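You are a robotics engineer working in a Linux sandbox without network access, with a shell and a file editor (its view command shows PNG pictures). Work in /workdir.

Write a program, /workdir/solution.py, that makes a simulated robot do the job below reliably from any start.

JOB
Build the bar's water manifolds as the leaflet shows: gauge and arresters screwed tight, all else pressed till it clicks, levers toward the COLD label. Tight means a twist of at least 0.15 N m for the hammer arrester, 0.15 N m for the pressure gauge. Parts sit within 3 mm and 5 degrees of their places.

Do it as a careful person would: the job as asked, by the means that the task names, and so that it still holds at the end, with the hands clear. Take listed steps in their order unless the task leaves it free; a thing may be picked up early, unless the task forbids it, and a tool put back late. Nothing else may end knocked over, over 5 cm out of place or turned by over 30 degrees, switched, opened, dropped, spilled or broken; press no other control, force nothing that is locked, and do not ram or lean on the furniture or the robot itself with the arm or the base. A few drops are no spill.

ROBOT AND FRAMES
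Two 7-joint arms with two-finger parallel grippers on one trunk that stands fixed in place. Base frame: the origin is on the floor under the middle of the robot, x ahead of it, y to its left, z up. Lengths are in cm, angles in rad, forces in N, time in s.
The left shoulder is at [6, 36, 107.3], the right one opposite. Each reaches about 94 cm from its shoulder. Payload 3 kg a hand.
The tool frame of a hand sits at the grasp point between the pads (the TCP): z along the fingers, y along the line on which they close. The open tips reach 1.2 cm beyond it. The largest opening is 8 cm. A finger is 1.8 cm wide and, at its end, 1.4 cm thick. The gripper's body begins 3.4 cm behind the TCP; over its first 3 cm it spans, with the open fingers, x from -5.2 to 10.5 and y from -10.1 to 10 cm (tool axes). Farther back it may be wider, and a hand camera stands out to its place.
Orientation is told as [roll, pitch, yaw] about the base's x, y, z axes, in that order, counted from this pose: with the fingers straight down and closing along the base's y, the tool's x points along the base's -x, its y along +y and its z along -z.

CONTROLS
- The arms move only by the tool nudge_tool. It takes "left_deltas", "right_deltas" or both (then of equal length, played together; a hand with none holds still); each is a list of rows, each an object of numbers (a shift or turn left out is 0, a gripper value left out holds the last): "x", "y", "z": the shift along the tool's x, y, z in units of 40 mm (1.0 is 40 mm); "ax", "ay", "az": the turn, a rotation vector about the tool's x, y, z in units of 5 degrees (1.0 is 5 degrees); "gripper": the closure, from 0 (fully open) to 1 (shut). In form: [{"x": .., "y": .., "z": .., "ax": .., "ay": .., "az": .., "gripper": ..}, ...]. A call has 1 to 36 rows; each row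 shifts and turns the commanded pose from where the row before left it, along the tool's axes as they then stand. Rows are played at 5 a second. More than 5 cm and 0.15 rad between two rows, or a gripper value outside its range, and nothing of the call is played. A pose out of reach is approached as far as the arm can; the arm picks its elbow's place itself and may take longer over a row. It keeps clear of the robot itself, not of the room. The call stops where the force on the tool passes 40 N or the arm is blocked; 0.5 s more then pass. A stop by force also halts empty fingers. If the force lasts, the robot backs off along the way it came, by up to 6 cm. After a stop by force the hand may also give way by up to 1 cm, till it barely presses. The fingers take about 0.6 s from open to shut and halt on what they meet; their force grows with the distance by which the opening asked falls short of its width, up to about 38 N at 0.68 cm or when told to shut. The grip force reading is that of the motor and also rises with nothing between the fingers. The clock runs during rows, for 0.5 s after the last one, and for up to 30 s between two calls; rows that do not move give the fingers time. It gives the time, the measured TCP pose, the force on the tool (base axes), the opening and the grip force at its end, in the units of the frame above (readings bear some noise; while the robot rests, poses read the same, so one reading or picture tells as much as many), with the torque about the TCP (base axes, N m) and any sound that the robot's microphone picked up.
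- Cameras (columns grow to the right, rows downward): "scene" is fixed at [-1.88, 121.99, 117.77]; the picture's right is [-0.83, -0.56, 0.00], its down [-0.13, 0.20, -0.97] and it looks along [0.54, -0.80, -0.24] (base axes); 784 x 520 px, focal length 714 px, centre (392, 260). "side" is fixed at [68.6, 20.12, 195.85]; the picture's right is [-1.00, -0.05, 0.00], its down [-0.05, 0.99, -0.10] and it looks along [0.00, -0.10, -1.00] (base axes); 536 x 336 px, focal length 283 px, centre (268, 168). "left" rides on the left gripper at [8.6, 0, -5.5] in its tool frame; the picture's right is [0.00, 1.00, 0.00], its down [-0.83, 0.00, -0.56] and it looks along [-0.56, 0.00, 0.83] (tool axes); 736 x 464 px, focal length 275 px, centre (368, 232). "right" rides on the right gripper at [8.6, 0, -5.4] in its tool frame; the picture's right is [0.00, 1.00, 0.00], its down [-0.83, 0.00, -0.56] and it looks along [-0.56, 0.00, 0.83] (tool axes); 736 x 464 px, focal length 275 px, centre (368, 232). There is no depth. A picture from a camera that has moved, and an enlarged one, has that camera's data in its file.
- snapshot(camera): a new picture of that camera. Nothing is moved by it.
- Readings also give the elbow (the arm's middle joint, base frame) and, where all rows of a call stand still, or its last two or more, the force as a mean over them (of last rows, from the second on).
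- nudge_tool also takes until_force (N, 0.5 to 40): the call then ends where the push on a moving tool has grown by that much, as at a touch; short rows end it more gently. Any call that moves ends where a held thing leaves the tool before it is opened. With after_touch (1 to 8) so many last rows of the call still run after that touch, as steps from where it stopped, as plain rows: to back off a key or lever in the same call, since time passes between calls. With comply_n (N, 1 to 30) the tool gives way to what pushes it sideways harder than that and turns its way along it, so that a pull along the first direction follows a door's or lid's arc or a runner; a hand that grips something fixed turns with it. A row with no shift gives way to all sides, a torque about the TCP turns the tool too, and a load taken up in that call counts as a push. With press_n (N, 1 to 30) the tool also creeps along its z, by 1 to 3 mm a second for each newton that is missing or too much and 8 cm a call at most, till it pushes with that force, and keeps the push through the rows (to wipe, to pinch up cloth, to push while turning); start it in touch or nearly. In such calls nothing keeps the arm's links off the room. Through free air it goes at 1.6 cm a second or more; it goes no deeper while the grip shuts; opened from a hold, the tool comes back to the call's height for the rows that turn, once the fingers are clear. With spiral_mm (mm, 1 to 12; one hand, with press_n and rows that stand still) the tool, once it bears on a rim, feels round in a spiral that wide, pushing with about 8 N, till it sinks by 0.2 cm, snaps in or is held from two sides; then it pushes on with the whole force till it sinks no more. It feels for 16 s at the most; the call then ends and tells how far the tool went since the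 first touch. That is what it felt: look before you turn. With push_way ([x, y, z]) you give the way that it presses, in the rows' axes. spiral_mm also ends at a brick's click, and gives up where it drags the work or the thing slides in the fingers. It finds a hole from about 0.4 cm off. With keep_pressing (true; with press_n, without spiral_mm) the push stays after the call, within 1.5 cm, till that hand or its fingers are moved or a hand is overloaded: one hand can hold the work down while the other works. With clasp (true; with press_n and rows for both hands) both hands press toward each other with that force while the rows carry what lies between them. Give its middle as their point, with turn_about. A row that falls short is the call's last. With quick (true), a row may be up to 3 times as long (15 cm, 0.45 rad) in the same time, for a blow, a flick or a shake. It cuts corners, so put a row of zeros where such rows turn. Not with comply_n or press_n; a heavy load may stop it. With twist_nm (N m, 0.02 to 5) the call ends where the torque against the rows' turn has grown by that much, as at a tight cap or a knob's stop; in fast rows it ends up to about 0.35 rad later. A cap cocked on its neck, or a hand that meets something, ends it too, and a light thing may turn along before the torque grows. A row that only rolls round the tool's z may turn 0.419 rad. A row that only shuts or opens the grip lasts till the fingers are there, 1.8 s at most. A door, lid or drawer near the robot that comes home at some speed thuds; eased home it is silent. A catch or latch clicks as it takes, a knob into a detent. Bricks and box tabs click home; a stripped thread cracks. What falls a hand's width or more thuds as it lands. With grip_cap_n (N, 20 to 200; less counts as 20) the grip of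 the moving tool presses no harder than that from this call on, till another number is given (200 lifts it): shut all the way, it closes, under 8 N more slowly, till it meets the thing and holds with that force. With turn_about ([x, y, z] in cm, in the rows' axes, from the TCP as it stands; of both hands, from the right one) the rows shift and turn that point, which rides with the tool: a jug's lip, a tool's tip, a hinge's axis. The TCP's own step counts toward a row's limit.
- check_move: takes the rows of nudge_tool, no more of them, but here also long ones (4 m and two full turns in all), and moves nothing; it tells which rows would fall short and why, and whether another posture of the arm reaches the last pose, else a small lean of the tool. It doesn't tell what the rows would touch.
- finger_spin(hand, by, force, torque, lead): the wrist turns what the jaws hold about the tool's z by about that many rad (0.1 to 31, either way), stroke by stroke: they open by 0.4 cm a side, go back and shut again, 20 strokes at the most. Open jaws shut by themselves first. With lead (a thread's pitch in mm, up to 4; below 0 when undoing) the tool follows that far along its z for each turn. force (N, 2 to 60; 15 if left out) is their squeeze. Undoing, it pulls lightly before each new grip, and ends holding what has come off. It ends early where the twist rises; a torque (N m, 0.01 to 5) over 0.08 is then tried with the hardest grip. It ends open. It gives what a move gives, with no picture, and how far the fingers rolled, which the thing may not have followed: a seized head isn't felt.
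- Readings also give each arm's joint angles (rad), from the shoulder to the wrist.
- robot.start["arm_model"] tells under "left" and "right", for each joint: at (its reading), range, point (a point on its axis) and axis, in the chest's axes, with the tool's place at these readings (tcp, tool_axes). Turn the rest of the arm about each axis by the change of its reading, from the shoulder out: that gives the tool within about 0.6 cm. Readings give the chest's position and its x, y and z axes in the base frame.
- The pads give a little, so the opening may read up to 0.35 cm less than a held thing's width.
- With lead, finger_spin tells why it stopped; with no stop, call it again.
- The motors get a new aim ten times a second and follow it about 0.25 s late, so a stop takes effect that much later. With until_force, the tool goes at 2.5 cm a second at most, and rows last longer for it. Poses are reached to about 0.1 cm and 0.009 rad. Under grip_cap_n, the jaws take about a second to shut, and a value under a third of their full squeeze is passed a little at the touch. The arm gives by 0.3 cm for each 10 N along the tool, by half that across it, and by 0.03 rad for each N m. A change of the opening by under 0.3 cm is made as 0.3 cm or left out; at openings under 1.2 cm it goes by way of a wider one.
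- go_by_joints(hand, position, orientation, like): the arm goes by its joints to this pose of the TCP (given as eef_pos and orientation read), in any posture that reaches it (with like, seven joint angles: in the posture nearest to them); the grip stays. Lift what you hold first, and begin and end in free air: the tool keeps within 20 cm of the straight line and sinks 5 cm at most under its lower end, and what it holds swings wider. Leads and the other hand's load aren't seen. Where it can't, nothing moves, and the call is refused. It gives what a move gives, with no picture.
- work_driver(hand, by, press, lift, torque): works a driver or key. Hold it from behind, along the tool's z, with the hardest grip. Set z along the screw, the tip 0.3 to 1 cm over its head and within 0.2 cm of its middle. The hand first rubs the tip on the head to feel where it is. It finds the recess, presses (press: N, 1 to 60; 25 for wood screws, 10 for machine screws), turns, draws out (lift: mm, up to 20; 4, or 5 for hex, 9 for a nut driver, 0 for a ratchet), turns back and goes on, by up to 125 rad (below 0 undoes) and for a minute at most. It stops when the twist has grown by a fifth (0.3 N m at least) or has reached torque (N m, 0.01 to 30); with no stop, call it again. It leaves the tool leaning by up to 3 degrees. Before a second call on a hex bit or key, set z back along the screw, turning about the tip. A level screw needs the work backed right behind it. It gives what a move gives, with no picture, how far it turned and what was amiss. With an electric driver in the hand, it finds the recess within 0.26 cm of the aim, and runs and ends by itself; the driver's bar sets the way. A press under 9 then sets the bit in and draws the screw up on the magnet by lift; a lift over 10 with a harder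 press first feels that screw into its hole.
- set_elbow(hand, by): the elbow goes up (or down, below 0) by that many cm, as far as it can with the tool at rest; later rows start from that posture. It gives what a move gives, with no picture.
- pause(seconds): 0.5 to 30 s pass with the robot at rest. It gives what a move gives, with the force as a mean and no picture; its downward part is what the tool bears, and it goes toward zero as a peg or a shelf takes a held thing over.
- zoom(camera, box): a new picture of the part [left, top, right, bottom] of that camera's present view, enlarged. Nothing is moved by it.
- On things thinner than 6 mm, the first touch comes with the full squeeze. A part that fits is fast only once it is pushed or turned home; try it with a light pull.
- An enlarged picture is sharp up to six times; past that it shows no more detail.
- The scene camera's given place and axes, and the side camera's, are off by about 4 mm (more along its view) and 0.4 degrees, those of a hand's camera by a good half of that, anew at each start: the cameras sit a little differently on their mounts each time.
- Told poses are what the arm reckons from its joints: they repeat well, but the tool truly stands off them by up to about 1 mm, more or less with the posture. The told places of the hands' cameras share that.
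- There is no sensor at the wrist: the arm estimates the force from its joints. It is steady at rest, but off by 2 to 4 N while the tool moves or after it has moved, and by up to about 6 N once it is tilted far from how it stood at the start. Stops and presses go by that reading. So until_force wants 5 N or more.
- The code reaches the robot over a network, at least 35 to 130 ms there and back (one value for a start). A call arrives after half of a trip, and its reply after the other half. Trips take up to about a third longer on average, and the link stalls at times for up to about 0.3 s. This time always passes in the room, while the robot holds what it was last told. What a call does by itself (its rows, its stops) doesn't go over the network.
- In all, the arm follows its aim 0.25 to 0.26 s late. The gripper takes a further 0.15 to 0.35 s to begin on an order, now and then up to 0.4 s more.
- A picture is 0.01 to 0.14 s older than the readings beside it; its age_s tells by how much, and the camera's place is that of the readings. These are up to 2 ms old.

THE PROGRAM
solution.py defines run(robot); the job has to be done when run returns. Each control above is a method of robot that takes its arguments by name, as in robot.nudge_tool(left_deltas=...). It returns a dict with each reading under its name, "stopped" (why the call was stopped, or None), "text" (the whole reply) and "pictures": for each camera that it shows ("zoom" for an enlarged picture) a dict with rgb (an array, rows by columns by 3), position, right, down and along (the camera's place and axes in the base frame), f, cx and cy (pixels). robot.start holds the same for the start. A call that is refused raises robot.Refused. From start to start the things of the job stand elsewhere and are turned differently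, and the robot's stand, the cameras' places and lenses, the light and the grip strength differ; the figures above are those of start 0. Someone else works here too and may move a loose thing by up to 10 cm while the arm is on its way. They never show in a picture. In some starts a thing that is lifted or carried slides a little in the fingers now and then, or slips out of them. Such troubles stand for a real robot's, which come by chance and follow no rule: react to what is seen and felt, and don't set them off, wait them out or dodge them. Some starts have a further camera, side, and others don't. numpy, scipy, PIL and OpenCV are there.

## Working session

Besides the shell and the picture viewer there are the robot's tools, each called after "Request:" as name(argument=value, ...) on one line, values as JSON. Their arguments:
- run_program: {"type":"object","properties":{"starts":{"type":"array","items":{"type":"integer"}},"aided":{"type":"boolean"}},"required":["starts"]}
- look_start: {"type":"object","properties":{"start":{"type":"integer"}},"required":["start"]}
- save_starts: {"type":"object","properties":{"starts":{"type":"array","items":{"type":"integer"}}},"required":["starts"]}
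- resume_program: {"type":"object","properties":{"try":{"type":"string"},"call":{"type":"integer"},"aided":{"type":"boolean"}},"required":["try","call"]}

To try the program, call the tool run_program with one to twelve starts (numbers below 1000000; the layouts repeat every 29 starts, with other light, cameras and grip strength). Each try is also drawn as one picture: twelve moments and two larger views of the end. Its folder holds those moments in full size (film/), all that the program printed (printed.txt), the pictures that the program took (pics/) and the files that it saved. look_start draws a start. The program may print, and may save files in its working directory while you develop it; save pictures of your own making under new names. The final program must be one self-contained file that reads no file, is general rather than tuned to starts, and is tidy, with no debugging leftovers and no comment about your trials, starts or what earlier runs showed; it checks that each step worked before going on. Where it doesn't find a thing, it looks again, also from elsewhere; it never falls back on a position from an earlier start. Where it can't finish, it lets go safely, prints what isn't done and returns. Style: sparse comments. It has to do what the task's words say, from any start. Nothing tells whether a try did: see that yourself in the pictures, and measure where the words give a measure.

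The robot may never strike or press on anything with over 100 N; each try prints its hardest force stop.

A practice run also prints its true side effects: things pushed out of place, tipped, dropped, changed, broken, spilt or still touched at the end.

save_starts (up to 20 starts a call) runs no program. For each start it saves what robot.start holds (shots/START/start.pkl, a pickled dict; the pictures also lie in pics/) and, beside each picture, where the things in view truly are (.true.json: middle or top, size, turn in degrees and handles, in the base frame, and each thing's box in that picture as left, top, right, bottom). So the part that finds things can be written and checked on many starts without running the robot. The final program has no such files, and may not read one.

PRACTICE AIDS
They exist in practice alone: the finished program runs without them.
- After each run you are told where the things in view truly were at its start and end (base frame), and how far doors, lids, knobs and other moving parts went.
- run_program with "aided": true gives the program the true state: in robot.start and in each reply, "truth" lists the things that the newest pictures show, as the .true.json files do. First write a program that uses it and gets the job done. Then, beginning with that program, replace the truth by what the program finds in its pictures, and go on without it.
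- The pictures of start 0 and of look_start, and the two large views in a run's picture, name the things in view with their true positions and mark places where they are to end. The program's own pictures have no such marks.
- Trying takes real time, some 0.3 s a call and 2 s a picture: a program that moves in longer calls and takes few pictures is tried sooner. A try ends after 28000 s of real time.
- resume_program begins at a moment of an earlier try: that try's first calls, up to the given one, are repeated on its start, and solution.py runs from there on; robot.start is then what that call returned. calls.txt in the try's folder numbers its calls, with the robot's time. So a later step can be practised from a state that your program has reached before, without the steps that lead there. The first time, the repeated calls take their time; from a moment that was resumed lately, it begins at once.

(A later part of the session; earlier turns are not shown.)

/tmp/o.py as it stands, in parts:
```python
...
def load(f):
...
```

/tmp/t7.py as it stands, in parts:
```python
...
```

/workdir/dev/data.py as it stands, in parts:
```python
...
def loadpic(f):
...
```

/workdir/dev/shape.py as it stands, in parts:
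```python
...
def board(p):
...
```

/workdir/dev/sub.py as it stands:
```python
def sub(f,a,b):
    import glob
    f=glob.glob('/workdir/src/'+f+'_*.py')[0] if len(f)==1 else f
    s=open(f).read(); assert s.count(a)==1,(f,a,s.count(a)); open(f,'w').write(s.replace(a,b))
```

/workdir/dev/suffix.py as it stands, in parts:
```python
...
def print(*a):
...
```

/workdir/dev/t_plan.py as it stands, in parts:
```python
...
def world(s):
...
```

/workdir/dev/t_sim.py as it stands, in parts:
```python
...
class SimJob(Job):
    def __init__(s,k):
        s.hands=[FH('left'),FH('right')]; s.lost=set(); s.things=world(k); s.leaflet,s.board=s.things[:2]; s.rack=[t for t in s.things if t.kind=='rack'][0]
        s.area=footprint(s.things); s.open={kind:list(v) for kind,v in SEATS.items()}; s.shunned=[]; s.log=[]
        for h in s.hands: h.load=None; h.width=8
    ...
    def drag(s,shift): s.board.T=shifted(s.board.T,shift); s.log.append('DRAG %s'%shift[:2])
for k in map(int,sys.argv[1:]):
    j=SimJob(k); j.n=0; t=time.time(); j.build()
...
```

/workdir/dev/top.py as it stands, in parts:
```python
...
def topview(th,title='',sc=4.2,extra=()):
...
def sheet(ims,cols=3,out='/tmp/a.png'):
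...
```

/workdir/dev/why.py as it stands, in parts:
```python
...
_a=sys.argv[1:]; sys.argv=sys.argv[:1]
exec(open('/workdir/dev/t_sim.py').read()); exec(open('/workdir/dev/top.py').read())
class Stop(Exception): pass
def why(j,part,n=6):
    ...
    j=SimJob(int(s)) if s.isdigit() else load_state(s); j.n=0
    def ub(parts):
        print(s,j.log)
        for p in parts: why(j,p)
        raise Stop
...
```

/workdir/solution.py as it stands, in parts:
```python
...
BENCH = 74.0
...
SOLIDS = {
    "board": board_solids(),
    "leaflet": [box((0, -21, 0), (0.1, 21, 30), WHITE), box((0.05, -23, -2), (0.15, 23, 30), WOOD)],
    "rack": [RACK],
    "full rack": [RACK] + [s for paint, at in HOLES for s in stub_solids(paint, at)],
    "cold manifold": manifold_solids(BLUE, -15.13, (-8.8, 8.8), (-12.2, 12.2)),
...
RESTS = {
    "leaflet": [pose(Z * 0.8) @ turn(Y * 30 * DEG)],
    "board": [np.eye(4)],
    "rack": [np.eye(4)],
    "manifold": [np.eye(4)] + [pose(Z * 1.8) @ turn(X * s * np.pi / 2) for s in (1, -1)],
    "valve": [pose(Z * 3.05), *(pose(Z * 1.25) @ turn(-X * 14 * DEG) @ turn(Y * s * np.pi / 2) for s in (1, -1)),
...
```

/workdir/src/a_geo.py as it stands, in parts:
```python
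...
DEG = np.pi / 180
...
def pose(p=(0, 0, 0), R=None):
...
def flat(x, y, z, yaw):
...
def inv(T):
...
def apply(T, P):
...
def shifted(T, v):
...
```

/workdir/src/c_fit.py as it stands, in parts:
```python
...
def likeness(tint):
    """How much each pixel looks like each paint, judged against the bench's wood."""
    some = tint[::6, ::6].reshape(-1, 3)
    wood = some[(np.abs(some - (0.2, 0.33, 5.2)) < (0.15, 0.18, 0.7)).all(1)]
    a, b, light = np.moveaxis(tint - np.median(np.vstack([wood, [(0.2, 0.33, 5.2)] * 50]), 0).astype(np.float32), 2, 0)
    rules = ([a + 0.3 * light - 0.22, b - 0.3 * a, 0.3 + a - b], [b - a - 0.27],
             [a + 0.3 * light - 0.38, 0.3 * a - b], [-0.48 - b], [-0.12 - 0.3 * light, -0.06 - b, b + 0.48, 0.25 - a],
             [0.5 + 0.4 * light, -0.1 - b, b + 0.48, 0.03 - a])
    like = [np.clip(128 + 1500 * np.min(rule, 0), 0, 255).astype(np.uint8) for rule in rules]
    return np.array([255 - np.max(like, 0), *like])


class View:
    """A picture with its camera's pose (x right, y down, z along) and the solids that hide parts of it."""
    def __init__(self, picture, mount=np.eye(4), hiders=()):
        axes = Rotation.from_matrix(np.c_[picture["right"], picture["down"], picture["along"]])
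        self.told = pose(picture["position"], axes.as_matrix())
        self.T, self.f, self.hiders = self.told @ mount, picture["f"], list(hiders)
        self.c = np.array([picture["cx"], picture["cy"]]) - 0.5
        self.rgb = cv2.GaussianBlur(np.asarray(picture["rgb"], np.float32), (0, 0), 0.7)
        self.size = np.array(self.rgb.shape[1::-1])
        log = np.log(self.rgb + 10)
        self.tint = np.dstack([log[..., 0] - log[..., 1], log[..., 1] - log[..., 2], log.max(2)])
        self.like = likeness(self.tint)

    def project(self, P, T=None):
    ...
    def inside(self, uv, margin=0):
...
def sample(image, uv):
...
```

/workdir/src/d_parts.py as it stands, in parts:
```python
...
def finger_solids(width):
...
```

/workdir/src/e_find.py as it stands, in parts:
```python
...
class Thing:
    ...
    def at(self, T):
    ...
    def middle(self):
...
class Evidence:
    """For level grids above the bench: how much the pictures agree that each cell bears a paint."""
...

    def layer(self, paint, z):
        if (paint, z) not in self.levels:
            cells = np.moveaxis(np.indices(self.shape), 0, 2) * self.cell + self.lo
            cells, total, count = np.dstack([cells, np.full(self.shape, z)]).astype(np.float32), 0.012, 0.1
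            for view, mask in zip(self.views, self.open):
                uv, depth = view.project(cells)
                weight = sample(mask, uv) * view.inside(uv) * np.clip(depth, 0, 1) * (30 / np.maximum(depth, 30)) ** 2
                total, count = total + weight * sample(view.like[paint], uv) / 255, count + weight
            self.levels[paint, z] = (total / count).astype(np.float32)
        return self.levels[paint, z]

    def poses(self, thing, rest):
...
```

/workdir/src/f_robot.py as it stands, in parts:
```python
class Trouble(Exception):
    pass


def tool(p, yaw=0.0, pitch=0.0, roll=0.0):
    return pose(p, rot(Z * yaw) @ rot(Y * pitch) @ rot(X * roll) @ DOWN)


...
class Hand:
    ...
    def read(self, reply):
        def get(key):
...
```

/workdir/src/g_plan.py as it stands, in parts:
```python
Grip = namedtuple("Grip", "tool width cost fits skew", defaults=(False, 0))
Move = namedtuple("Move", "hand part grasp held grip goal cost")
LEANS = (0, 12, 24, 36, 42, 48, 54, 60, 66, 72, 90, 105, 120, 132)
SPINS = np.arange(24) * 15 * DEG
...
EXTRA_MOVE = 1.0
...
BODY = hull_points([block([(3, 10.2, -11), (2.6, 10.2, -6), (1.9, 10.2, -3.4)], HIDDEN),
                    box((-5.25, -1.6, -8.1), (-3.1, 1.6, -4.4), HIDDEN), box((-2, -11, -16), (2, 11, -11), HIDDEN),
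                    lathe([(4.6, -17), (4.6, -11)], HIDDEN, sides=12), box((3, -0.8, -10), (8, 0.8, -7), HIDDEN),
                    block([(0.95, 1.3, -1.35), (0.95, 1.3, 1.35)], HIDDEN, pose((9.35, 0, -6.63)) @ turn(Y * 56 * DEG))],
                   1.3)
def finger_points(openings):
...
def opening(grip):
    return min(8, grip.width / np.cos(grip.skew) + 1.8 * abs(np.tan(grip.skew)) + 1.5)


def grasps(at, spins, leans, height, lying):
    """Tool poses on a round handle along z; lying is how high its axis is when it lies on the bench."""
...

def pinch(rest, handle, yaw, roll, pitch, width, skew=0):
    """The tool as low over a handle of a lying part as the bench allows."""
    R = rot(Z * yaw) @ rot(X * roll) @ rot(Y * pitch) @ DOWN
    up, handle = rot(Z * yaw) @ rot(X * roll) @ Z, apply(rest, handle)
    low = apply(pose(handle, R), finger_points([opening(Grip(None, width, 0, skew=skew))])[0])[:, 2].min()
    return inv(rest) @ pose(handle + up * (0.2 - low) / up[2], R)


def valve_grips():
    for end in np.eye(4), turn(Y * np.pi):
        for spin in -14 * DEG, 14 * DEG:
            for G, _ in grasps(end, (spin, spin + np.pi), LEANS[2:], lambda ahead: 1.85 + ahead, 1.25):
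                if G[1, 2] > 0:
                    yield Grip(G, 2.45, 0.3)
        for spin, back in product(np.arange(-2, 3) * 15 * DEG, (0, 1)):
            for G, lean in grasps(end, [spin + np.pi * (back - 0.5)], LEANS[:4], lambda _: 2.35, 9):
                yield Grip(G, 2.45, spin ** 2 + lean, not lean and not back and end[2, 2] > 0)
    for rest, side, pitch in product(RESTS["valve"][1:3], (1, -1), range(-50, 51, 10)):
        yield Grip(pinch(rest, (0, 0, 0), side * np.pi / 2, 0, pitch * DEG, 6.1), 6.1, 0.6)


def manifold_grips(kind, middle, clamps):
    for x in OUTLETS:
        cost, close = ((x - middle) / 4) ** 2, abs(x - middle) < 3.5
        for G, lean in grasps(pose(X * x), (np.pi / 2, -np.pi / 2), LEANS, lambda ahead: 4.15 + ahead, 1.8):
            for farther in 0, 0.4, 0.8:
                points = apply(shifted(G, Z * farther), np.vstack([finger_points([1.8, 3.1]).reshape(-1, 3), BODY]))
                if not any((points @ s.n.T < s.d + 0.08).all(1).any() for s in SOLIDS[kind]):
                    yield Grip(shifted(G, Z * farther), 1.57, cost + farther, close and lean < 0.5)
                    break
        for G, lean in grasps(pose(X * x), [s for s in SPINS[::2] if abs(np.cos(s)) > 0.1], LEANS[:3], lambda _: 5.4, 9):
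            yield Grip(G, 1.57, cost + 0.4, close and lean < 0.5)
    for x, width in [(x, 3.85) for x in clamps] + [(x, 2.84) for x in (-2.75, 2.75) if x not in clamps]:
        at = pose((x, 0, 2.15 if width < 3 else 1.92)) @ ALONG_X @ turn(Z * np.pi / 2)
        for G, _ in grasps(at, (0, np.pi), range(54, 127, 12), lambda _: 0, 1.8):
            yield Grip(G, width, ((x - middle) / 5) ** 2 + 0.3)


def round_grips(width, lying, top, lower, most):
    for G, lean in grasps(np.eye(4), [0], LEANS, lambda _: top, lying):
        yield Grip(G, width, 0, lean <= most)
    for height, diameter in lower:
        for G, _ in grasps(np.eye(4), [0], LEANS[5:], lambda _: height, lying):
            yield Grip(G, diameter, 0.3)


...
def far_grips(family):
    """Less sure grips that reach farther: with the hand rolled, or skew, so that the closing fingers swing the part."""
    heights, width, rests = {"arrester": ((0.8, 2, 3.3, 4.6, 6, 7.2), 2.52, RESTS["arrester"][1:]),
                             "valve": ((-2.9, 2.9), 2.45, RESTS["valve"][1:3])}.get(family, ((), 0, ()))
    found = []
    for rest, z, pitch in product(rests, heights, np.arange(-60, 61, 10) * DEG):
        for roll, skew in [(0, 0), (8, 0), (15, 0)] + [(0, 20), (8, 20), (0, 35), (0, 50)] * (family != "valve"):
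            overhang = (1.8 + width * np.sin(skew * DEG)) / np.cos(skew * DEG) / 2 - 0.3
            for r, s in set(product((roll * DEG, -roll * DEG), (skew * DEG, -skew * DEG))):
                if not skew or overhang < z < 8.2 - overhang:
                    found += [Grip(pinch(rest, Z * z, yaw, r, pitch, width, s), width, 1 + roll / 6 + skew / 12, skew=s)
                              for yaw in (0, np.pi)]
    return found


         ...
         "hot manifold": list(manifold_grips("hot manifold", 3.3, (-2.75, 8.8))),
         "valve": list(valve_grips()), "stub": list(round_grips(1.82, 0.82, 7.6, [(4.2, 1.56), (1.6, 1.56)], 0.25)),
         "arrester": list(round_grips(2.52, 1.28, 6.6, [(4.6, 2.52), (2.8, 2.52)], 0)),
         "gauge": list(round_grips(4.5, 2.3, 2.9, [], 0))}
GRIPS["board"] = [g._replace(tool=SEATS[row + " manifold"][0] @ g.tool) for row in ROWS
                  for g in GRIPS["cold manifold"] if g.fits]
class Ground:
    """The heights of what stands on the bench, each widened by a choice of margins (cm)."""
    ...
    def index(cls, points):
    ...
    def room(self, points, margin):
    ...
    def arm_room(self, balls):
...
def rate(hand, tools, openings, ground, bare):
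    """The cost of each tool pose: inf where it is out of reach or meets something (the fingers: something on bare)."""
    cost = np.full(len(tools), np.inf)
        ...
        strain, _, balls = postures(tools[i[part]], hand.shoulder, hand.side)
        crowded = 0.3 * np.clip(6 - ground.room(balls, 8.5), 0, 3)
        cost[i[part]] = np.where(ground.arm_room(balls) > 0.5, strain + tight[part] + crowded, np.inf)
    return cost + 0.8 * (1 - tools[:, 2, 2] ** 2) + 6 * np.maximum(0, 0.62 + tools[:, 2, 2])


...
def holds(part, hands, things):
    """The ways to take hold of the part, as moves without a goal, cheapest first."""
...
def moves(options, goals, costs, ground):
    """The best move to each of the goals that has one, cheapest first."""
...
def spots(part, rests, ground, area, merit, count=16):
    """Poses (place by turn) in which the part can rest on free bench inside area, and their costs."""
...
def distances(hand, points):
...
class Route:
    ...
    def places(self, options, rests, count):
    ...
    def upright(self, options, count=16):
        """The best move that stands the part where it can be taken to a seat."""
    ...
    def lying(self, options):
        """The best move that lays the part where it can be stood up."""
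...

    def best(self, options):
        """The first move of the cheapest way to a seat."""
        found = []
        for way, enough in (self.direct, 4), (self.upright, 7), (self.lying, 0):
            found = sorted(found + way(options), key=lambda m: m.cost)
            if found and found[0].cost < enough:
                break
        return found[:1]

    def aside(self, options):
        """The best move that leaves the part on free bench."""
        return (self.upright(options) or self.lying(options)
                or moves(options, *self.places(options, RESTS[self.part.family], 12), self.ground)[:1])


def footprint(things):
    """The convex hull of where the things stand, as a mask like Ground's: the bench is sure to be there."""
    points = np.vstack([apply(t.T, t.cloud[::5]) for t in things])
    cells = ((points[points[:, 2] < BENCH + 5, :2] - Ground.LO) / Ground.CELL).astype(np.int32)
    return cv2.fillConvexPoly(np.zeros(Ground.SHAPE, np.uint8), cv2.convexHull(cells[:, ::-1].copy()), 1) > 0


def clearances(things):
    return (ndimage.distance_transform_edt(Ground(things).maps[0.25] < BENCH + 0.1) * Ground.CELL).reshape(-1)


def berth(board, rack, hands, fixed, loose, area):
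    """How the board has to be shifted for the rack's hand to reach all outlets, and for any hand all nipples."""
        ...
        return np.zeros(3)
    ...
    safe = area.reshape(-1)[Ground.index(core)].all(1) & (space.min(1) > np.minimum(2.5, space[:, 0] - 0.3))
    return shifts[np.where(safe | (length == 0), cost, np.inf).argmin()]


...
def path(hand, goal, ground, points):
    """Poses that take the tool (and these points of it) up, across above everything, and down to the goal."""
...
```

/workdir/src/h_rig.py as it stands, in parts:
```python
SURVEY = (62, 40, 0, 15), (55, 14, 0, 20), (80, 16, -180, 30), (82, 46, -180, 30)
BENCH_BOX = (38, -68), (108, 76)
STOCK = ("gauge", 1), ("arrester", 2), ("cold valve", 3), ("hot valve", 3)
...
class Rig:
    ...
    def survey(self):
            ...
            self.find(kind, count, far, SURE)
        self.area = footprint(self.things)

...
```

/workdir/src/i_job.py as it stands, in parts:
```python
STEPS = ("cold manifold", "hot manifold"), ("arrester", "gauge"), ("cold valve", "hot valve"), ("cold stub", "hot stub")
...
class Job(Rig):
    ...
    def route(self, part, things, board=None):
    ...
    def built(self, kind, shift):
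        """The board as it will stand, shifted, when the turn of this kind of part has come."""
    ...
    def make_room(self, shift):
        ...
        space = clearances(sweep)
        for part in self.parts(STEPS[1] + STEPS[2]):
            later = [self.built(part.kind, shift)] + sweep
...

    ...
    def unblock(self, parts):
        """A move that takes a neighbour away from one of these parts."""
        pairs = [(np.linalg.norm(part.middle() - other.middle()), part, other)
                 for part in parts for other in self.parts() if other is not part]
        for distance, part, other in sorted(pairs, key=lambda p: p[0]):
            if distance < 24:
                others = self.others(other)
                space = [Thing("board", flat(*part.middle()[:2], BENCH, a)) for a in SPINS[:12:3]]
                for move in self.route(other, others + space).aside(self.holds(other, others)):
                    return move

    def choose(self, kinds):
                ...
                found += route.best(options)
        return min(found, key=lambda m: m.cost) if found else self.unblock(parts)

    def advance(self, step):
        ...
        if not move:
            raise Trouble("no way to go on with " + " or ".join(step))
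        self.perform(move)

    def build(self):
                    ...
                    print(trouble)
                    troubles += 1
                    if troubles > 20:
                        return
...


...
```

View /tmp/a.png

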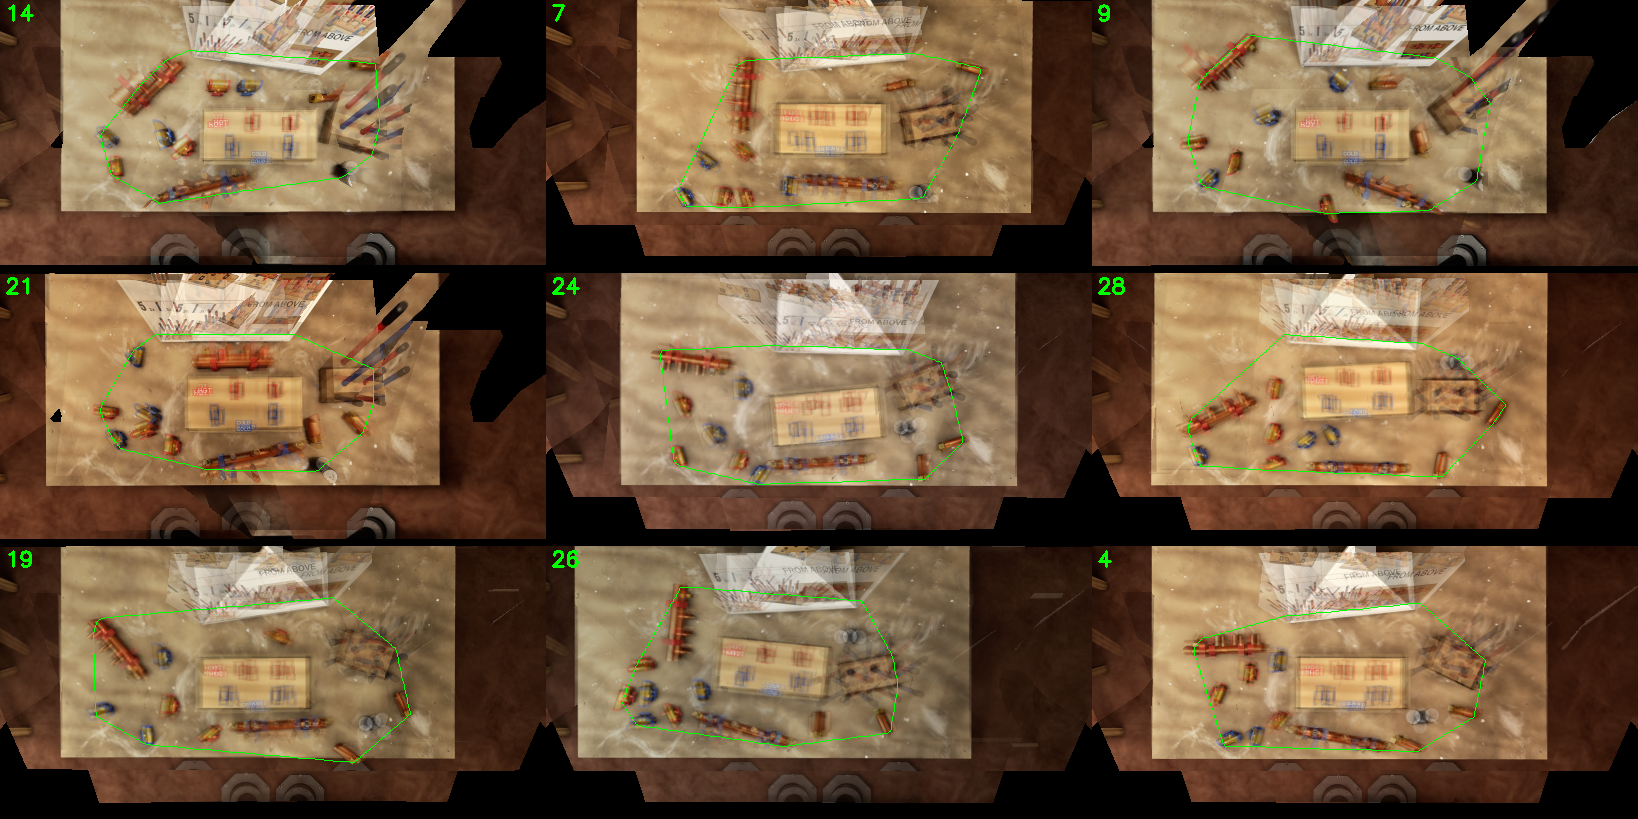

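```bash
cd /workdir; python - <<'E'
exec(open('/workdir/dev/sub.py').read())
sub('c','''    return np.array([255 - np.max(like, 0), *like])
''','''    return np.array([255 - np.max(like, 0), *like]), np.abs(a) + 0.3 * np.abs(light) + 0.3 * np.abs(b) < 0.22
''')
sub('c','''    """How much each pixel looks like each paint, judged against the bench's wood."""''','''    """How much each pixel looks like each paint, judged against the bench's wood, and whether it looks like that."""''')
sub('c','''        self.like = likeness(self.tint)''','''        self.like, self.wood = likeness(self.tint)''')
sub('e','''    def layer(self, paint, z):
        if (paint, z) not in self.levels:
            cells = np.moveaxis(np.indices(self.shape), 0, 2) * self.cell + self.lo
            cells, total, count = np.dstack([cells, np.full(self.shape, z)]).astype(np.float32), 0.012, 0.1
            for view, mask in zip(self.views, self.open):
                uv, depth = view.project(cells)
                weight = sample(mask, uv) * view.inside(uv) * np.clip(depth, 0, 1) * (30 / np.maximum(depth, 30)) ** 2
                total, count = total + weight * sample(view.like[paint], uv) / 255, count + weight
            self.levels[paint, z] = (total / count).astype(np.float32)
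        return self.levels[paint, z]
''','''    def blend(self, images, z):
        cells = np.moveaxis(np.indices(self.shape), 0, 2) * self.cell + self.lo
        cells, total, count = np.dstack([cells, np.full(self.shape, z)]).astype(np.float32), 0.012, 0.1
        for view, mask, image in zip(self.views, self.open, images):
            uv, depth = view.project(cells)
            weight = sample(mask, uv) * view.inside(uv) * np.clip(depth, 0, 1) * (30 / np.maximum(depth, 30)) ** 2
            total, count = total + weight * sample(image, uv) / 255, count + weight
        return (total / count).astype(np.float32)

    def layer(self, paint, z):
        if (paint, z) not in self.levels:
            self.levels[paint, z] = self.blend([view.like[paint] for view in self.views], z)
        return self.levels[paint, z]

    def bare_bench(self):
        wood = self.blend([view.wood * np.uint8(255) for view in self.views], BENCH) > 0.55
        return np.argwhere(ndimage.binary_opening(wood, np.ones((12, 12)))) * self.cell + self.lo
''')
sub('g','''def footprint(things):
    """The convex hull of where the things stand, as a mask like Ground's: the bench is sure to be there."""
    points = np.vstack([apply(t.T, t.cloud[::5]) for t in things])
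    cells = ((points[points[:, 2] < BENCH + 5, :2] - Ground.LO) / Ground.CELL).astype(np.int32)
    return cv2.fillConvexPoly(np.zeros(Ground.SHAPE, np.uint8), cv2.convexHull(cells[:, ::-1].copy()), 1) > 0
''','''def inner_area(points):
    """The convex hull of the points less a margin, as a mask like Ground's."""
    cells = ((points[:, :2] - Ground.LO) / Ground.CELL).astype(np.int32)
    hull = cv2.fillConvexPoly(np.zeros(Ground.SHAPE, np.uint8), cv2.convexHull(cells[:, ::-1].copy()), 1)
    return ndimage.distance_transform_edt(hull) * Ground.CELL > 3
''')
sub('h','''        self.area = footprint(self.things)''','''        self.area = inner_area(np.vstack([self.evidence.bare_bench(), *(t.middle()[:2] for t in self.things)]))''')
sub('h','BENCH_BOX = (38, -68), (108, 76)','BENCH_BOX = (38, -72), (108, 82)')
E
cat > /tmp/t8.py <<'E'
import sys
exec(open('/tmp/t7.py').read().split("if __name__=='__main__':")[0])
def views(s):
    d=[os.path.basename(x) for x in sorted(glob.glob(f'/workdir/runs/02[0-4]_start{s}')+glob.glob(f'/workdir/runs/019_start{s}'))][-1]
    fs=[f for f in sorted(glob.glob(f'/workdir/runs/{d}/pics/*.png')) if '/000_' not in f]; out=[]
    for f in fs[:8] if d>'021' else fs:
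        v=View(loadpic(f)); cam=inv(pose((8.6,0,-5.45),np.array([[0,1,0],[-.83,0,-.56],[-.56,0,.83]]).T))
        v.hiders=[(finger_solids(8),v.told@cam)]; out.append(v)
    return out
for s in range(29):
    try: e=Evidence(views(s),*BENCH_BOX,0.4)
    except Exception as x: print(s,x); continue
    B=e.bare_bench(); A=inner_area(np.vstack([B,*(t.middle()[:2] for t in world(s))])); P=np.argwhere(A)*.25+Ground.LO
    print(s,B.min(0),B.max(0),P.min(0),P.max(0),'fill %.2f'%(len(P)/16/np.prod(np.ptp(P,axis=0)))); np.save(f'/workdir/dev/area{s}.npy',np.packbits(A))
E
python /tmp/t8.py
```

```text
0 [ 54.8 -60. ] [107.6  70. ] [ 57.75 -57.  ] [104.5  67. ] fill 1.00
1 [ 44.8 -49.6] [107.6  80.4] [ 47.75 -46.75] [104.5   77.25] fill 1.00
2 [ 44.8 -70.4] [107.6  59.6] [ 47.75 -67.5 ] [104.5  56.5] fill 1.00
3 [ 44.8 -70. ] [107.6  60. ] [ 47.75 -67.  ] [104.5  57. ] fill 1.00
4 [ 44.8 -60. ] [107.6  70. ] [ 47.75 -57.  ] [104.5  67. ] fill 1.01
5 [ 44.8 -55.2] [107.6  74.4] [ 47.75 -52.25] [104.5   71.25] fill 1.00
6 [ 45.2 -70.4] [107.6  59.6] [ 48.  -67.5] [104.5  56.5] fill 1.00
7 [ 44.8 -70.4] [107.6  60. ] [ 47.75 -67.5 ] [104.5  57. ] fill 1.00
8 [ 45.2 -50. ] [107.6  80. ] [ 48. -47.] [104.5  77. ] fill 1.00
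9 [ 44.8 -60. ] [107.6  70. ] [ 47.75 -57.  ] [104.5  67. ] fill 1.00
10 [ 45.2 -59.2] [107.6  70. ] [ 48.   -56.25] [104.5  67. ] fill 1.00
11 [ 44.8 -60. ] [107.6  70. ] [ 47.75 -57.  ] [104.5  67. ] fill 1.00
12 [ 45.2 -69.6] [107.6  60. ] [ 48.   -66.75] [104.5  57. ] fill 1.00
13 [ 45.2 -60. ] [107.6  70. ] [ 48. -57.] [104.5  67. ] fill 1.00
14 [ 45.2 -60. ] [107.6  69.6] [ 48. -57.] [104.5  66.5] fill 1.01
15 [ 44.8 -60. ] [107.6  70.4] [ 47.75 -57.  ] [104.5   67.25] fill 1.00
16 [ 44.8 -70. ] [107.6  60. ] [ 47.75 -67.  ] [104.5  57. ] fill 1.00
17 [ 54.8 -70. ] [107.6  59.6] [ 57.75 -67.  ] [104.5  56.5] fill 1.00
18 [ 44.8 -70.4] [107.6  60. ] [ 47.75 -67.5 ] [104.5  57. ] fill 1.00
19 [ 45.2 -60. ] [107.6  70. ] [ 48. -57.] [104.5  67. ] fill 1.01
20 [ 55.2 -54.8] [107.6  74.8] [ 58. -52.] [104.5   71.75] fill 1.01
21 [ 44.8 -54.8] [107.6  74.8] [ 47.75 -52.  ] [104.5   71.75] fill 1.00
22 [ 44.8 -60. ] [107.6  69.6] [ 47.75 -57.  ] [104.5  66.5] fill 1.00
23 [ 45.2 -59.6] [107.6  70. ] [ 48.   -56.75] [104.5  67. ] fill 1.00
24 [ 44.8 -65.2] [107.6  65.2] [ 47.75 -62.25] [104.5  62. ] fill 1.00
25 [ 45.2 -54.8] [107.6  74.8] [ 48. -52.] [104.5   71.75] fill 1.00
26 [ 44.8 -50. ] [107.6  80.4] [ 47.75 -47.  ] [104.5   77.25] fill 1.00
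27 [ 45.2 -69.6] [107.6  60. ] [ 48.   -66.75] [104.5  57. ] fill 1.01
28 [ 44.8 -60. ] [107.6  70.4] [ 47.75 -57.  ] [104.5   67.25] fill 1.00
```

```bash
cd /workdir; python - <<'E'
exec(open('/workdir/dev/sub.py').read())
sub('g','''Grip = namedtuple("Grip", "tool width cost fits skew", defaults=(False, 0))''','''Grip = namedtuple("Grip", "tool width cost fits skew slack", defaults=(False, 0, 1.5))''')
sub('g','''    return min(8, grip.width / np.cos(grip.skew) + 1.8 * abs(np.tan(grip.skew)) + 1.5)
''','''    return min(8, grip.width / np.cos(grip.skew) + 2.6 * abs(np.tan(grip.skew)) + grip.slack)


def clear_of(kind, G, width):
    """Whether the hand at G touches the part nowhere but between its pads."""
    points = apply(G, np.vstack([*finger_points([width + 0.25, width + 1.5]), BODY]))
    return not any((points @ s.n.T < s.d + 0.08).all(1).any() for s in SOLIDS[kind])
''')
sub('g','''            for farther in 0, 0.4, 0.8:
                points = apply(shifted(G, Z * farther), np.vstack([finger_points([1.8, 3.1]).reshape(-1, 3), BODY]))
                if not any((points @ s.n.T < s.d + 0.08).all(1).any() for s in SOLIDS[kind]):
                    yield Grip(shifted(G, Z * farther), 1.57, cost + farther, close and lean < 0.5)
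                    break
''','''            for out, back in (0, 0), (0.4, 0), (0.8, 0), (0.4, 0.5), (0.8, 0.5):
                moved = shifted(G, (0, -back * np.sign(G[1, 2]), out))
                if clear_of(kind, moved, 1.57):
                    yield Grip(moved, 1.57, cost + out + 2 * back, close and lean < 0.5)
                    break
''')
sub('g','''def round_grips(width, lying, top, lower, most):
    for G, lean in grasps(np.eye(4), [0], LEANS, lambda _: top, lying):
        yield Grip(G, width, 0, lean <= most)
    for height, diameter in lower:
        for G, _ in grasps(np.eye(4), [0], LEANS[5:], lambda _: height, lying):
            yield Grip(G, diameter, 0.3)
''','''def round_grips(kind, width, lying, top, lower, most):
    for G, lean in grasps(np.eye(4), [0], LEANS, lambda _: top, lying):
        yield Grip(G, width, lean * (lean <= most), lean <= most)
    for height, diameter in lower:
        for G, _ in grasps(np.eye(4), [0], LEANS[5:], lambda _: height, lying):
            if clear_of(kind, G, diameter + 0.3):
                yield Grip(G, diameter, 0.3)
''')
sub('g','''    """Less sure grips that reach farther: with the hand rolled, or skew, so that the closing fingers swing the part."""
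    heights, width, rests = {"arrester": ((0.8, 2, 3.3, 4.6, 6, 7.2), 2.52, RESTS["arrester"][1:]),
                             "valve": ((-2.9, 2.9), 2.45, RESTS["valve"][1:3])}.get(family, ((), 0, ()))
    found = []
    for rest, z, pitch in product(rests, heights, np.arange(-60, 61, 10) * DEG):
        for roll, skew in [(0, 0), (8, 0), (15, 0)] + [(0, 20), (8, 20), (0, 35), (0, 50)] * (family != "valve"):
            overhang = (1.8 + width * np.sin(skew * DEG)) / np.cos(skew * DEG) / 2 - 0.3
            for r, s in set(product((roll * DEG, -roll * DEG), (skew * DEG, -skew * DEG))):
                if not skew or overhang < z < 8.2 - overhang:
                    found += [Grip(pinch(rest, Z * z, yaw, r, pitch, width, s), width, 1 + roll / 6 + skew / 12, skew=s)
                              for yaw in (0, np.pi)]
    return found
''','''    """Less sure grips on a lying part: narrow, rolled, or skew, so that the closing fingers swing the part."""
    heights, width = {"arrester": ((0.8, 2, 3.3, 4.1, 4.9, 6, 7.2), 2.52), "valve": ((-2.9, 2.9), 2.45),
                      "stub": ((0.6, 2, 3.3, 4.6, 6), 1.56)}.get(family, ((), 0))
    ways = [(0, 0, 1.5), (0, 0, 0.6), (8, 0, 1.5), (8, 0, 0.6), (15, 0, 1.5)]
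    ways += [(0, 20, 1.2), (8, 20, 1.2), (0, 35, 1.2), (0, 45, 1.2), (0, 52, 1.2)] * (family != "valve")
    found = []
    for rest, z, pitch, (roll, skew, slack) in product(RESTS[family][1:3] if heights else (), heights, range(-56, 57, 8), ways):
        overhang = (1.8 + width * np.sin(skew * DEG)) / np.cos(skew * DEG) / 2 - 0.3
        for r, s, yaw in set(product((roll, -roll), (skew, -skew), (0, np.pi))):
            if not skew or overhang < z < 8.2 - overhang:
                grip = Grip(None, width, 2.5 + roll / 6 + skew / 12 - slack, False, s * DEG, slack)
                found.append(grip._replace(tool=pinch(rest, Z * z, yaw, r * DEG, pitch * DEG, opening(grip))))
    return found
''')
sub('g','''def pinch(rest, handle, yaw, roll, pitch, width, skew=0):
    """The tool as low over a handle of a lying part as the bench allows."""''','''def pinch(rest, handle, yaw, roll, pitch, width):
    """The tool, open to that width, as low over a handle of a lying part as the bench allows."""''')
sub('g','''finger_points([opening(Grip(None, width, 0, skew=skew))])[0])''','''finger_points([width])[0])''')
sub('g','''pitch * DEG, 6.1), 6.1, 0.6)''','''pitch * DEG, 7.6), 6.1, 0.6)''')
sub('g','''         "valve": list(valve_grips()), "stub": list(round_grips(1.82, 0.82, 7.6, [(4.2, 1.56), (1.6, 1.56)], 0.25)),
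         "arrester": list(round_grips(2.52, 1.28, 6.6, [(4.6, 2.52), (2.8, 2.52)], 0)),
         "gauge": list(round_grips(4.5, 2.3, 2.9, [], 0))}''','''         "valve": list(valve_grips()),
         "stub": list(round_grips("hot stub", 1.82, 0.82, 7.6, [(4.2, 1.56), (1.6, 1.56)], 0.25)),
         "arrester": list(round_grips("arrester", 2.52, 1.28, 6.6, [(4.6, 2.52), (2.8, 2.52)], 0)),
         "gauge": list(round_grips("gauge", 4.5, 2.3, 2.9, [(-0.15, 2.4)], 0))}''')
sub('g','''    def best(self, options):
        """The first move of the cheapest way to a seat."""
        found = []
        for way, enough in (self.direct, 4), (self.upright, 7), (self.lying, 0):
            found = sorted(found + way(options), key=lambda m: m.cost)
            if found and found[0].cost < enough:
                break
        return found[:1]

    def aside(self, options):
        """The best move that leaves the part on free bench."""
        return (self.upright(options) or self.lying(options)
                or moves(options, *self.places(options, RESTS[self.part.family], 12), self.ground)[:1])
''','''    def best(self, options):
        """The first move of the cheapest way to a seat."""
        found = []
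        for way, enough in (self.direct, 4), (self.upright, 7), (self.lying, 0):
            found = sorted(found + way(options), key=lambda m: m.cost)
            if found and found[0].cost < enough:
                break
        return found[:1]

    def roomy(self, options):
        """Moves that leave the part, resting in any way, well clear of other things; those with a way on first."""
        space = clearances(self.things)

        def merit(cells):
            reach = np.min([np.abs(distances(hand, cells) - 60) for hand in self.hands], 0)
            return 0.1 * np.maximum(0, reach - 10) + 0.4 * np.maximum(0, 14 - space[Ground.index(cells)])

        found = moves(options, *spots(self.part, RESTS[self.part.family], self.ground, self.area, merit), self.ground)
        for move in found[:80:10]:
            for then in self.best(holds(self.part.at(move.goal), self.hands, self.things)):
                return [move._replace(cost=move.cost + then.cost + EXTRA_MOVE)], found
        return [], found

    def aside(self, options):
        """The best move that leaves the part on free bench."""
        return self.upright(options) or self.lying(options) or sum(self.roomy(options), [])[:1]
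''')
sub('g','''    return shifts[np.where(safe | (length == 0), cost, np.inf).argmin()]''','''    return shifts[np.where(safe & (length > 3) | (length == 0), cost, np.inf).argmin()]''')
sub('i','''        """A move that takes a neighbour away from one of these parts."""
        pairs = [(np.linalg.norm(part.middle() - other.middle()), part, other)
                 for part in parts for other in self.parts() if other is not part]
        for distance, part, other in sorted(pairs, key=lambda p: p[0]):
            if distance < 24:
                others = self.others(other)
                space = [Thing("board", flat(*part.middle()[:2], BENCH, a)) for a in SPINS[:12:3]]
                for move in self.route(other, others + space).aside(self.holds(other, others)):
                    return move
''','''        """A move that takes away another part that keeps the hands from one of these."""
        fixed = [t for t in self.things if t not in self.parts()]
        for part in parts:
            for hold in self.holds(part, fixed)[:1]:
                hand = apply(hold.grasp, [(0, 0, 0), (0, 0, -22)])
                space = [Thing("board", flat(x, y, BENCH, a)) for x, y, _ in hand for a in SPINS[:12:3]]
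                for other in sorted(self.parts(), key=lambda t: np.linalg.norm(t.middle() - part.middle()))[1:]:
                    ground, others = Ground([other]), self.others(other)
                    if rate(hold.hand, hold.grasp[None], opening(hold.grip), ground, ground)[0] == np.inf:
                        for move in self.route(other, others + space).aside(self.holds(other, others)):
                            return move
''')
sub('i','''        return min(found, key=lambda m: m.cost) if found else self.unblock(parts)''','''        for route, options in plans:
            found = found or route.roomy(options)[0]
        return min(found, key=lambda m: m.cost) if found else self.unblock(parts)''')
sub('dev/t_sim.py','s.area=footprint(s.things)',"s.area=np.unpackbits(np.load(f'/workdir/dev/area{k}.npy'))[:460*740].reshape(Ground.SHAPE)>0")
sub('dev/t_sim.py',"for k in map(int,sys.argv[1:]):","def print(*a,_p=print,**k):\n    if 'no way' not in str(a): _p(*a,**k)\nnp.seterr(invalid='ignore')\nfor k in map(int,sys.argv[1:]):")
sub('i','''            raise Trouble("no way to go on with " + " or ".join(step))''','''            raise Stuck("no way to go on with " + " or ".join(step))''')
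sub('f','''class Trouble(Exception):
    pass
''','''class Trouble(Exception):
    """A step went wrong and can be tried again."""


class Stuck(Trouble):
    """As things seem to stand, no step can be tried."""
''')
sub('i','''                    troubles += 1
''','''                    troubles += 7 if isinstance(trouble, Stuck) else 1
''')
E
python dev/t_sim.py 7 9 & python dev/t_sim.py 14 21; wait
```

```text
7 moves 27 18s DONE | r:aa~-52 48>42 up 14.3, r:aa/ 33>58 up 9.6, l:hm 30>60 up 5.9, l:cv 0>0 lay 8.6, DRAG [-8.  2.], l:hv 30>60 up 4.6, r:hv 36>54 up 4.5, l:cv 42>48 up 2.9, r:hv 42>48 up 5.1, l:cv 18>72 up 5.9, l:cv 18>72 up 6.9
14 moves 12 20s {'arrester': 1, 'cold valve': 3, 'cold stub': 3, 'hot valve': 3, 'hot stub': 3} | r:aa/ 11>11 lay 8.2, l:cv= 30>30 lay 9.3, l:hv= 20>20 lay 7.2, l:hm 12>12 lay 8.3, l:hm 42>48 up 5.0, l:hm 12>12 FIT 0.6, r:hv 42>48 up 3.7, l:hv= 0>0 lay 7.7, DRAG [-14.   2.], r:aa 30>60 up 4.7
21 moves 1 3s {'arrester': 2, 'gauge': 1, 'cold valve': 3, 'cold stub': 3, 'hot manifold': 1, 'hot valve': 3, 'hot stub': 3} | 
9 moves 7 12s {'arrester': 1, 'cold valve': 3, 'cold stub': 3, 'hot valve': 3, 'hot stub': 3} | r:aa~-52 48>42 up 11.8, l:cv= 40>40 lay 11.8, l:hm 42>48 up 5.4, l:hm 12>12 FIT 0.7, DRAG [-8. -2.]
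```

```bash
cd /workdir; sed -i 's/    def ub(parts):/    def ub(parts,old=j.unblock):\n        m=old(parts)\n        if m: return m/' dev/why.py; python dev/why.py 9 14 21 2>&1 | cut -c1-220
```

```text
9 ['r:aa~-52 48>42 up 11.8', 'l:cv= 40>40 lay 11.8', 'l:hm 42>48 up 5.4', 'l:hm 12>12 FIT 0.7', 'DRAG [-8. -2.]']
  arrester [ 67.63 -16.88  75.28] dist [81.2, 64.5] reachable grips 3509
     r lean 15 roll -15 skew 0 w 2.5 strain 0.2 [ 64.7 -17.9  76.2] [-0.1  0.7 10.7]
     r lean 22 roll 15 skew 0 w 2.5 strain 0.2 [ 65.8 -17.7  76.4] [-0.2  0.1  4.6]
     r lean 17 roll -15 skew 0 w 2.5 strain 0.2 [ 65.8 -17.6  76.3] [-0.2 -0.3 10.9]
     r lean 17 roll 15 skew 0 w 2.5 strain 0.1 [ 65.8 -17.6  76.3] [-0.2 -0.3  5.8]
     r lean 22 roll -15 skew 0 w 2.5 strain 0.2 [ 67.1 -17.3  76.4] [-0.3 -0.3 11. ]
     r lean 28 roll -15 skew 0 w 2.5 strain 0.2 [ 67.9 -17.1  76.5] [-0.3 -0.2  8.9]
14 ['r:aa/ 11>11 lay 8.2', 'l:cv= 30>30 lay 9.3', 'l:hv= 20>20 lay 7.2', 'l:hm 12>12 lay 8.3', 'l:hm 42>48 up 5.0', 'l:hm 12>12 FIT 0.6', 'r:hv 42>48 up 3.7', 'l:hv= 0>0 lay 7.7', 'DRAG [-14.   2.]', 'r:aa 30>60 up 4.7']
  arrester [ 93.03 -29.56  75.28] dist [109.0, 87.3] reachable grips 25
     r lean 40 roll -0 skew -52 w 2.5 strain 4.0 [ 92.9 -30.5  75.7] [ 0.1 -1.3 -2. ]
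     r lean 40 roll -0 skew -52 w 2.5 strain 4.2 [ 93.  -29.7  75.7] [ 0.1 -1.3 -2.1]
     r lean 48 roll -0 skew -45 w 2.5 strain 4.4 [ 92.9 -30.5  75.7] [ 0.1 -2.8 -3.7]
     r lean 48 roll 0 skew -45 w 2.5 strain 4.8 [ 92.9 -30.5  75.7] [ 0.1  0.3 -3.8]
     r lean 48 roll -0 skew -45 w 2.5 strain 4.7 [ 93.  -29.7  75.7] [ 0.1 -2.8 -4. ]
     r lean 48 roll 0 skew -45 w 2.5 strain 5.3 [ 93.  -29.7  75.7] [ 0.1 -0.3 -4. ]
21 []
  hot manifold [84.93 13.31 75.8 ] dist [82.1, 93.1] reachable grips 8
     l lean 30 roll 0 skew 0 w 1.6 strain 0.9 [88.4 15.7 76.3] [ 0.7  0.3 -0.1]
     l lean 30 roll 0 skew 0 w 1.6 strain 3.2 [88.4 10.2 76.3] [ 0.7  0.3 -0.2]
     l lean 30 roll 0 skew 0 w 1.6 strain 3.2 [88.4 10.2 76.3] [ 0.7 -1.2 -0.2]
     l lean 30 roll 0 skew 0 w 1.6 strain 0.9 [88.4 15.7 76.3] [ 0.7 -1.2 -0.2]
     l lean 24 roll -0 skew 0 w 3.9 strain 3.4 [84.3 18.9 75.8] [-1.4 -2.1  8.2]
     l lean 24 roll 0 skew 0 w 3.9 strain 3.4 [84.3 18.9 75.8] [-1.4 -2.3  8.2]
```

```bash
cd /workdir; cat > /tmp/t6.py <<'E'
import sys
exec(open('/workdir/dev/why.py').read().split("if __name__=='__main__':")[0])
j=SimJob(9); p=[t for t in j.parts(['arrester']) if t.middle()[0]<70][0]; why(j,p,5)
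o=j.holds(p,j.others(p)); print(len(o),[(round(m.cost,1),m.grip.slack) for m in o[:8]])
j=SimJob(14); p=[t for t in j.parts(['arrester']) if t.middle()[0]>90][0]; j.things=[j.leaflet,j.rack,p]; why(j,p,5);j.things=[j.rack,p]; why(j,p,5)
E
python /tmp/t6.py
```

```text
  arrester [ 67.63 -16.88  75.28] dist [81.2, 64.5] reachable grips 3509
     l lean 15 roll 0 skew 0 w 2.5 strain 1.8 [ 66.5 -17.2  75.6] [0.1 1.6 5.9]
     r lean 15 roll 0 skew 0 w 2.5 strain 0.0 [ 66.5 -17.2  75.6] [0.1 1.6 6.1]
     l lean 15 roll 0 skew 0 w 2.5 strain 1.8 [ 66.5 -17.2  75.6] [0.1 1.4 5.9]
     r lean 15 roll 0 skew 0 w 2.5 strain 0.0 [ 66.5 -17.2  75.6] [0.1 1.4 6.2]
     l lean 30 roll 0 skew 0 w 2.5 strain 0.5 [ 66.5 -17.2  75.7] [0.1 0.7 2.5]
11 [(np.float64(0.9), 1.5), (np.float64(1.0), 1.5), (np.float64(1.0), 1.5), (np.float64(1.5), 1.5), (np.float64(1.5), 1.5), (np.float64(1.7), 1.5), (np.float64(1.7), 1.5), (np.float64(1.7), 1.5)]
  arrester [ 93.03 -29.56  75.28] dist [109.0, 87.3] reachable grips 25
     r lean 48 roll 0 skew -52 w 2.5 strain 4.0 [ 92.9 -30.5  75.7] [ 0.1  0.3 -0.3]
     r lean 48 roll 0 skew -52 w 2.5 strain 4.5 [ 93.1 -28.9  75.7] [ 0.1 -0.4 -0.6]
     r lean 48 roll 0 skew -52 w 2.5 strain 4.2 [ 93.  -29.7  75.7] [ 0.1 -0.2 -0.6]
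     r lean 48 roll 0 skew -45 w 2.5 strain 4.8 [ 92.9 -30.5  75.7] [ 0.1  0.3 -0.6]
     r lean 48 roll 0 skew -45 w 2.5 strain 5.3 [ 93.  -29.7  75.7] [ 0.1 -0.3 -0.8]
  arrester [ 93.03 -29.56  75.28] dist [109.0, 87.3] reachable grips 25
     r lean 48 roll 0 skew -52 w 2.5 strain 4.0 [ 92.9 -30.5  75.7] [ 0.1  0.3 -0.3]
     r lean 48 roll 0 skew -52 w 2.5 strain 4.5 [ 93.1 -28.9  75.7] [ 0.1 -0.4 -0.6]
     r lean 48 roll 0 skew -52 w 2.5 strain 4.2 [ 93.  -29.7  75.7] [ 0.1 -0.2 -0.6]
     r lean 48 roll 0 skew -45 w 2.5 strain 4.8 [ 92.9 -30.5  75.7] [ 0.1  0.3 -0.6]
     r lean 48 roll 0 skew -45 w 2.5 strain 5.3 [ 93.  -29.7  75.7] [ 0.1 -0.3 -0.8]
```

```bash
cd /workdir; python - <<'E'
exec(open('/workdir/dev/sub.py').read())
sub('g','''        crowded = 0.3 * np.clip(6 - ground.room(balls, 8.5), 0, 3)
        cost[i[part]] = np.where(ground.arm_room(balls) > 0.5, strain + tight[part] + crowded, np.inf)''','''        room = ground.arm_room(balls)
        crowded = 0.3 * np.clip(6 - ground.room(balls, 8.5), 0, 3) + 4 * np.maximum(0, 0.6 - room)
        cost[i[part]] = np.where(room > 0, strain + tight[part] + crowded, np.inf)''')
sub('g','''    found = []
    for rest, z, pitch, (roll, skew, slack) in product(RESTS[family][1:3] if heights else (), heights, range(-56, 57, 8), ways):''','''    found, pitches = [], {s * a for a in (0, 10, 20, 30, 36, 40, 44, 48, 54) for s in (1, -1)}
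    for z, pitch, (roll, skew, slack), rest in product(heights, pitches, ways, RESTS.get(family, [])[1:3]):''')
sub('i',"for part in self.parts(STEPS[1] + STEPS[2]):","for part in self.parts(sum(STEPS[:3], ())):")
E
cat > /tmp/t6.py <<'E'
import sys
exec(open('/workdir/dev/why.py').read().split("if __name__=='__main__':")[0])
j=SimJob(9); j.n=0; p=[t for t in j.parts(['arrester']) if t.middle()[0]<70][0]
def dr(shift):
    fixed=[j.leaflet,j.rack]; sweep=[Thing("board", shifted(j.board.T, s * shift)) for s in np.linspace(0, 1, 5)]
    later=[j.built(p.kind,shift)]+sweep; o=holds(p,j.hands,fixed+later); print(len(o),[m.cost for m in o[:3]])
    o=j.holds(p,j.others(p)); print(len(o),[m.cost for m in o[:3]]); why(j,p,4)
    sheet([topview(j.things)],1); raise Stop
j.drag=dr
try: j.build()
except Stop: pass
E
python /tmp/t6.py & python dev/t_sim.py 14 21; wait
```

```text
0 []
3 [np.float64(2.1509300675309126), np.float64(2.3245839950256544), np.float64(2.3699187681230494)]
  arrester [ 67.63 -16.88  75.28] dist [81.2, 64.5] reachable grips 3839
     l lean 30 roll 0 skew 0 w 2.5 strain 0.5 [ 66.5 -17.2  75.7] [0.1 0.5 5.3]
     r lean 30 roll 0 skew 0 w 2.5 strain 0.3 [ 66.5 -17.2  75.7] [0.1 0.5 3.5]
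     r lean 8 roll 8 skew 0 w 2.5 strain 0.0 [ 64.6 -17.8  75.9] [0.1 0.5 6.9]
     r lean 8 roll 8 skew 0 w 2.5 strain 0.0 [ 64.6 -17.7  75.8] [0.1 0.4 6.8]
14 moves 33 31s DONE | r:aa/ 13>13 lay 8.4, l:cv= 30>30 lay 9.3, l:hv= 20>20 lay 7.2, l:hm 12>12 lay 8.3, l:hm 42>48 up 5.0, l:hm 12>12 FIT 0.6, r:hv 42>48 up 3.6, l:hv= 0>0 lay 7.7, DRAG [-14.   2.], r:aa 0>0 lay 4.8, r:aa 30>60 up 3.6, r:hs 0>0 up 1.5, r:aa~-52 44>46 up 14.7, l:hv 30>60 up 4.2, l:cv 24>66 up 4.4, l:cv 18>72 up 5.4, l:cv 42>48 up 3.4, l:hv 42>48 up 3.5
21 moves 31 18s DONE | l:hm 30>30 lay 10.6, l:hm 42>48 up 3.9, r:gg 0>0 up 1.5, r:aa 0>0 lay 4.0, DRAG [-14.  -2.], r:aa 42>48 up 2.6, r:aa 30>60 up 3.7, l:cv 24>66 up 4.5, l:hv 42>48 up 3.3, l:hv 42>48 up 3.6, l:cv 36>54 up 4.6, l:hv 0>0 lay 6.0, l:hv 24>66 up 4.8, l:cv 18>18 lay 6.7, l:cv 24>66 up 5.0
```

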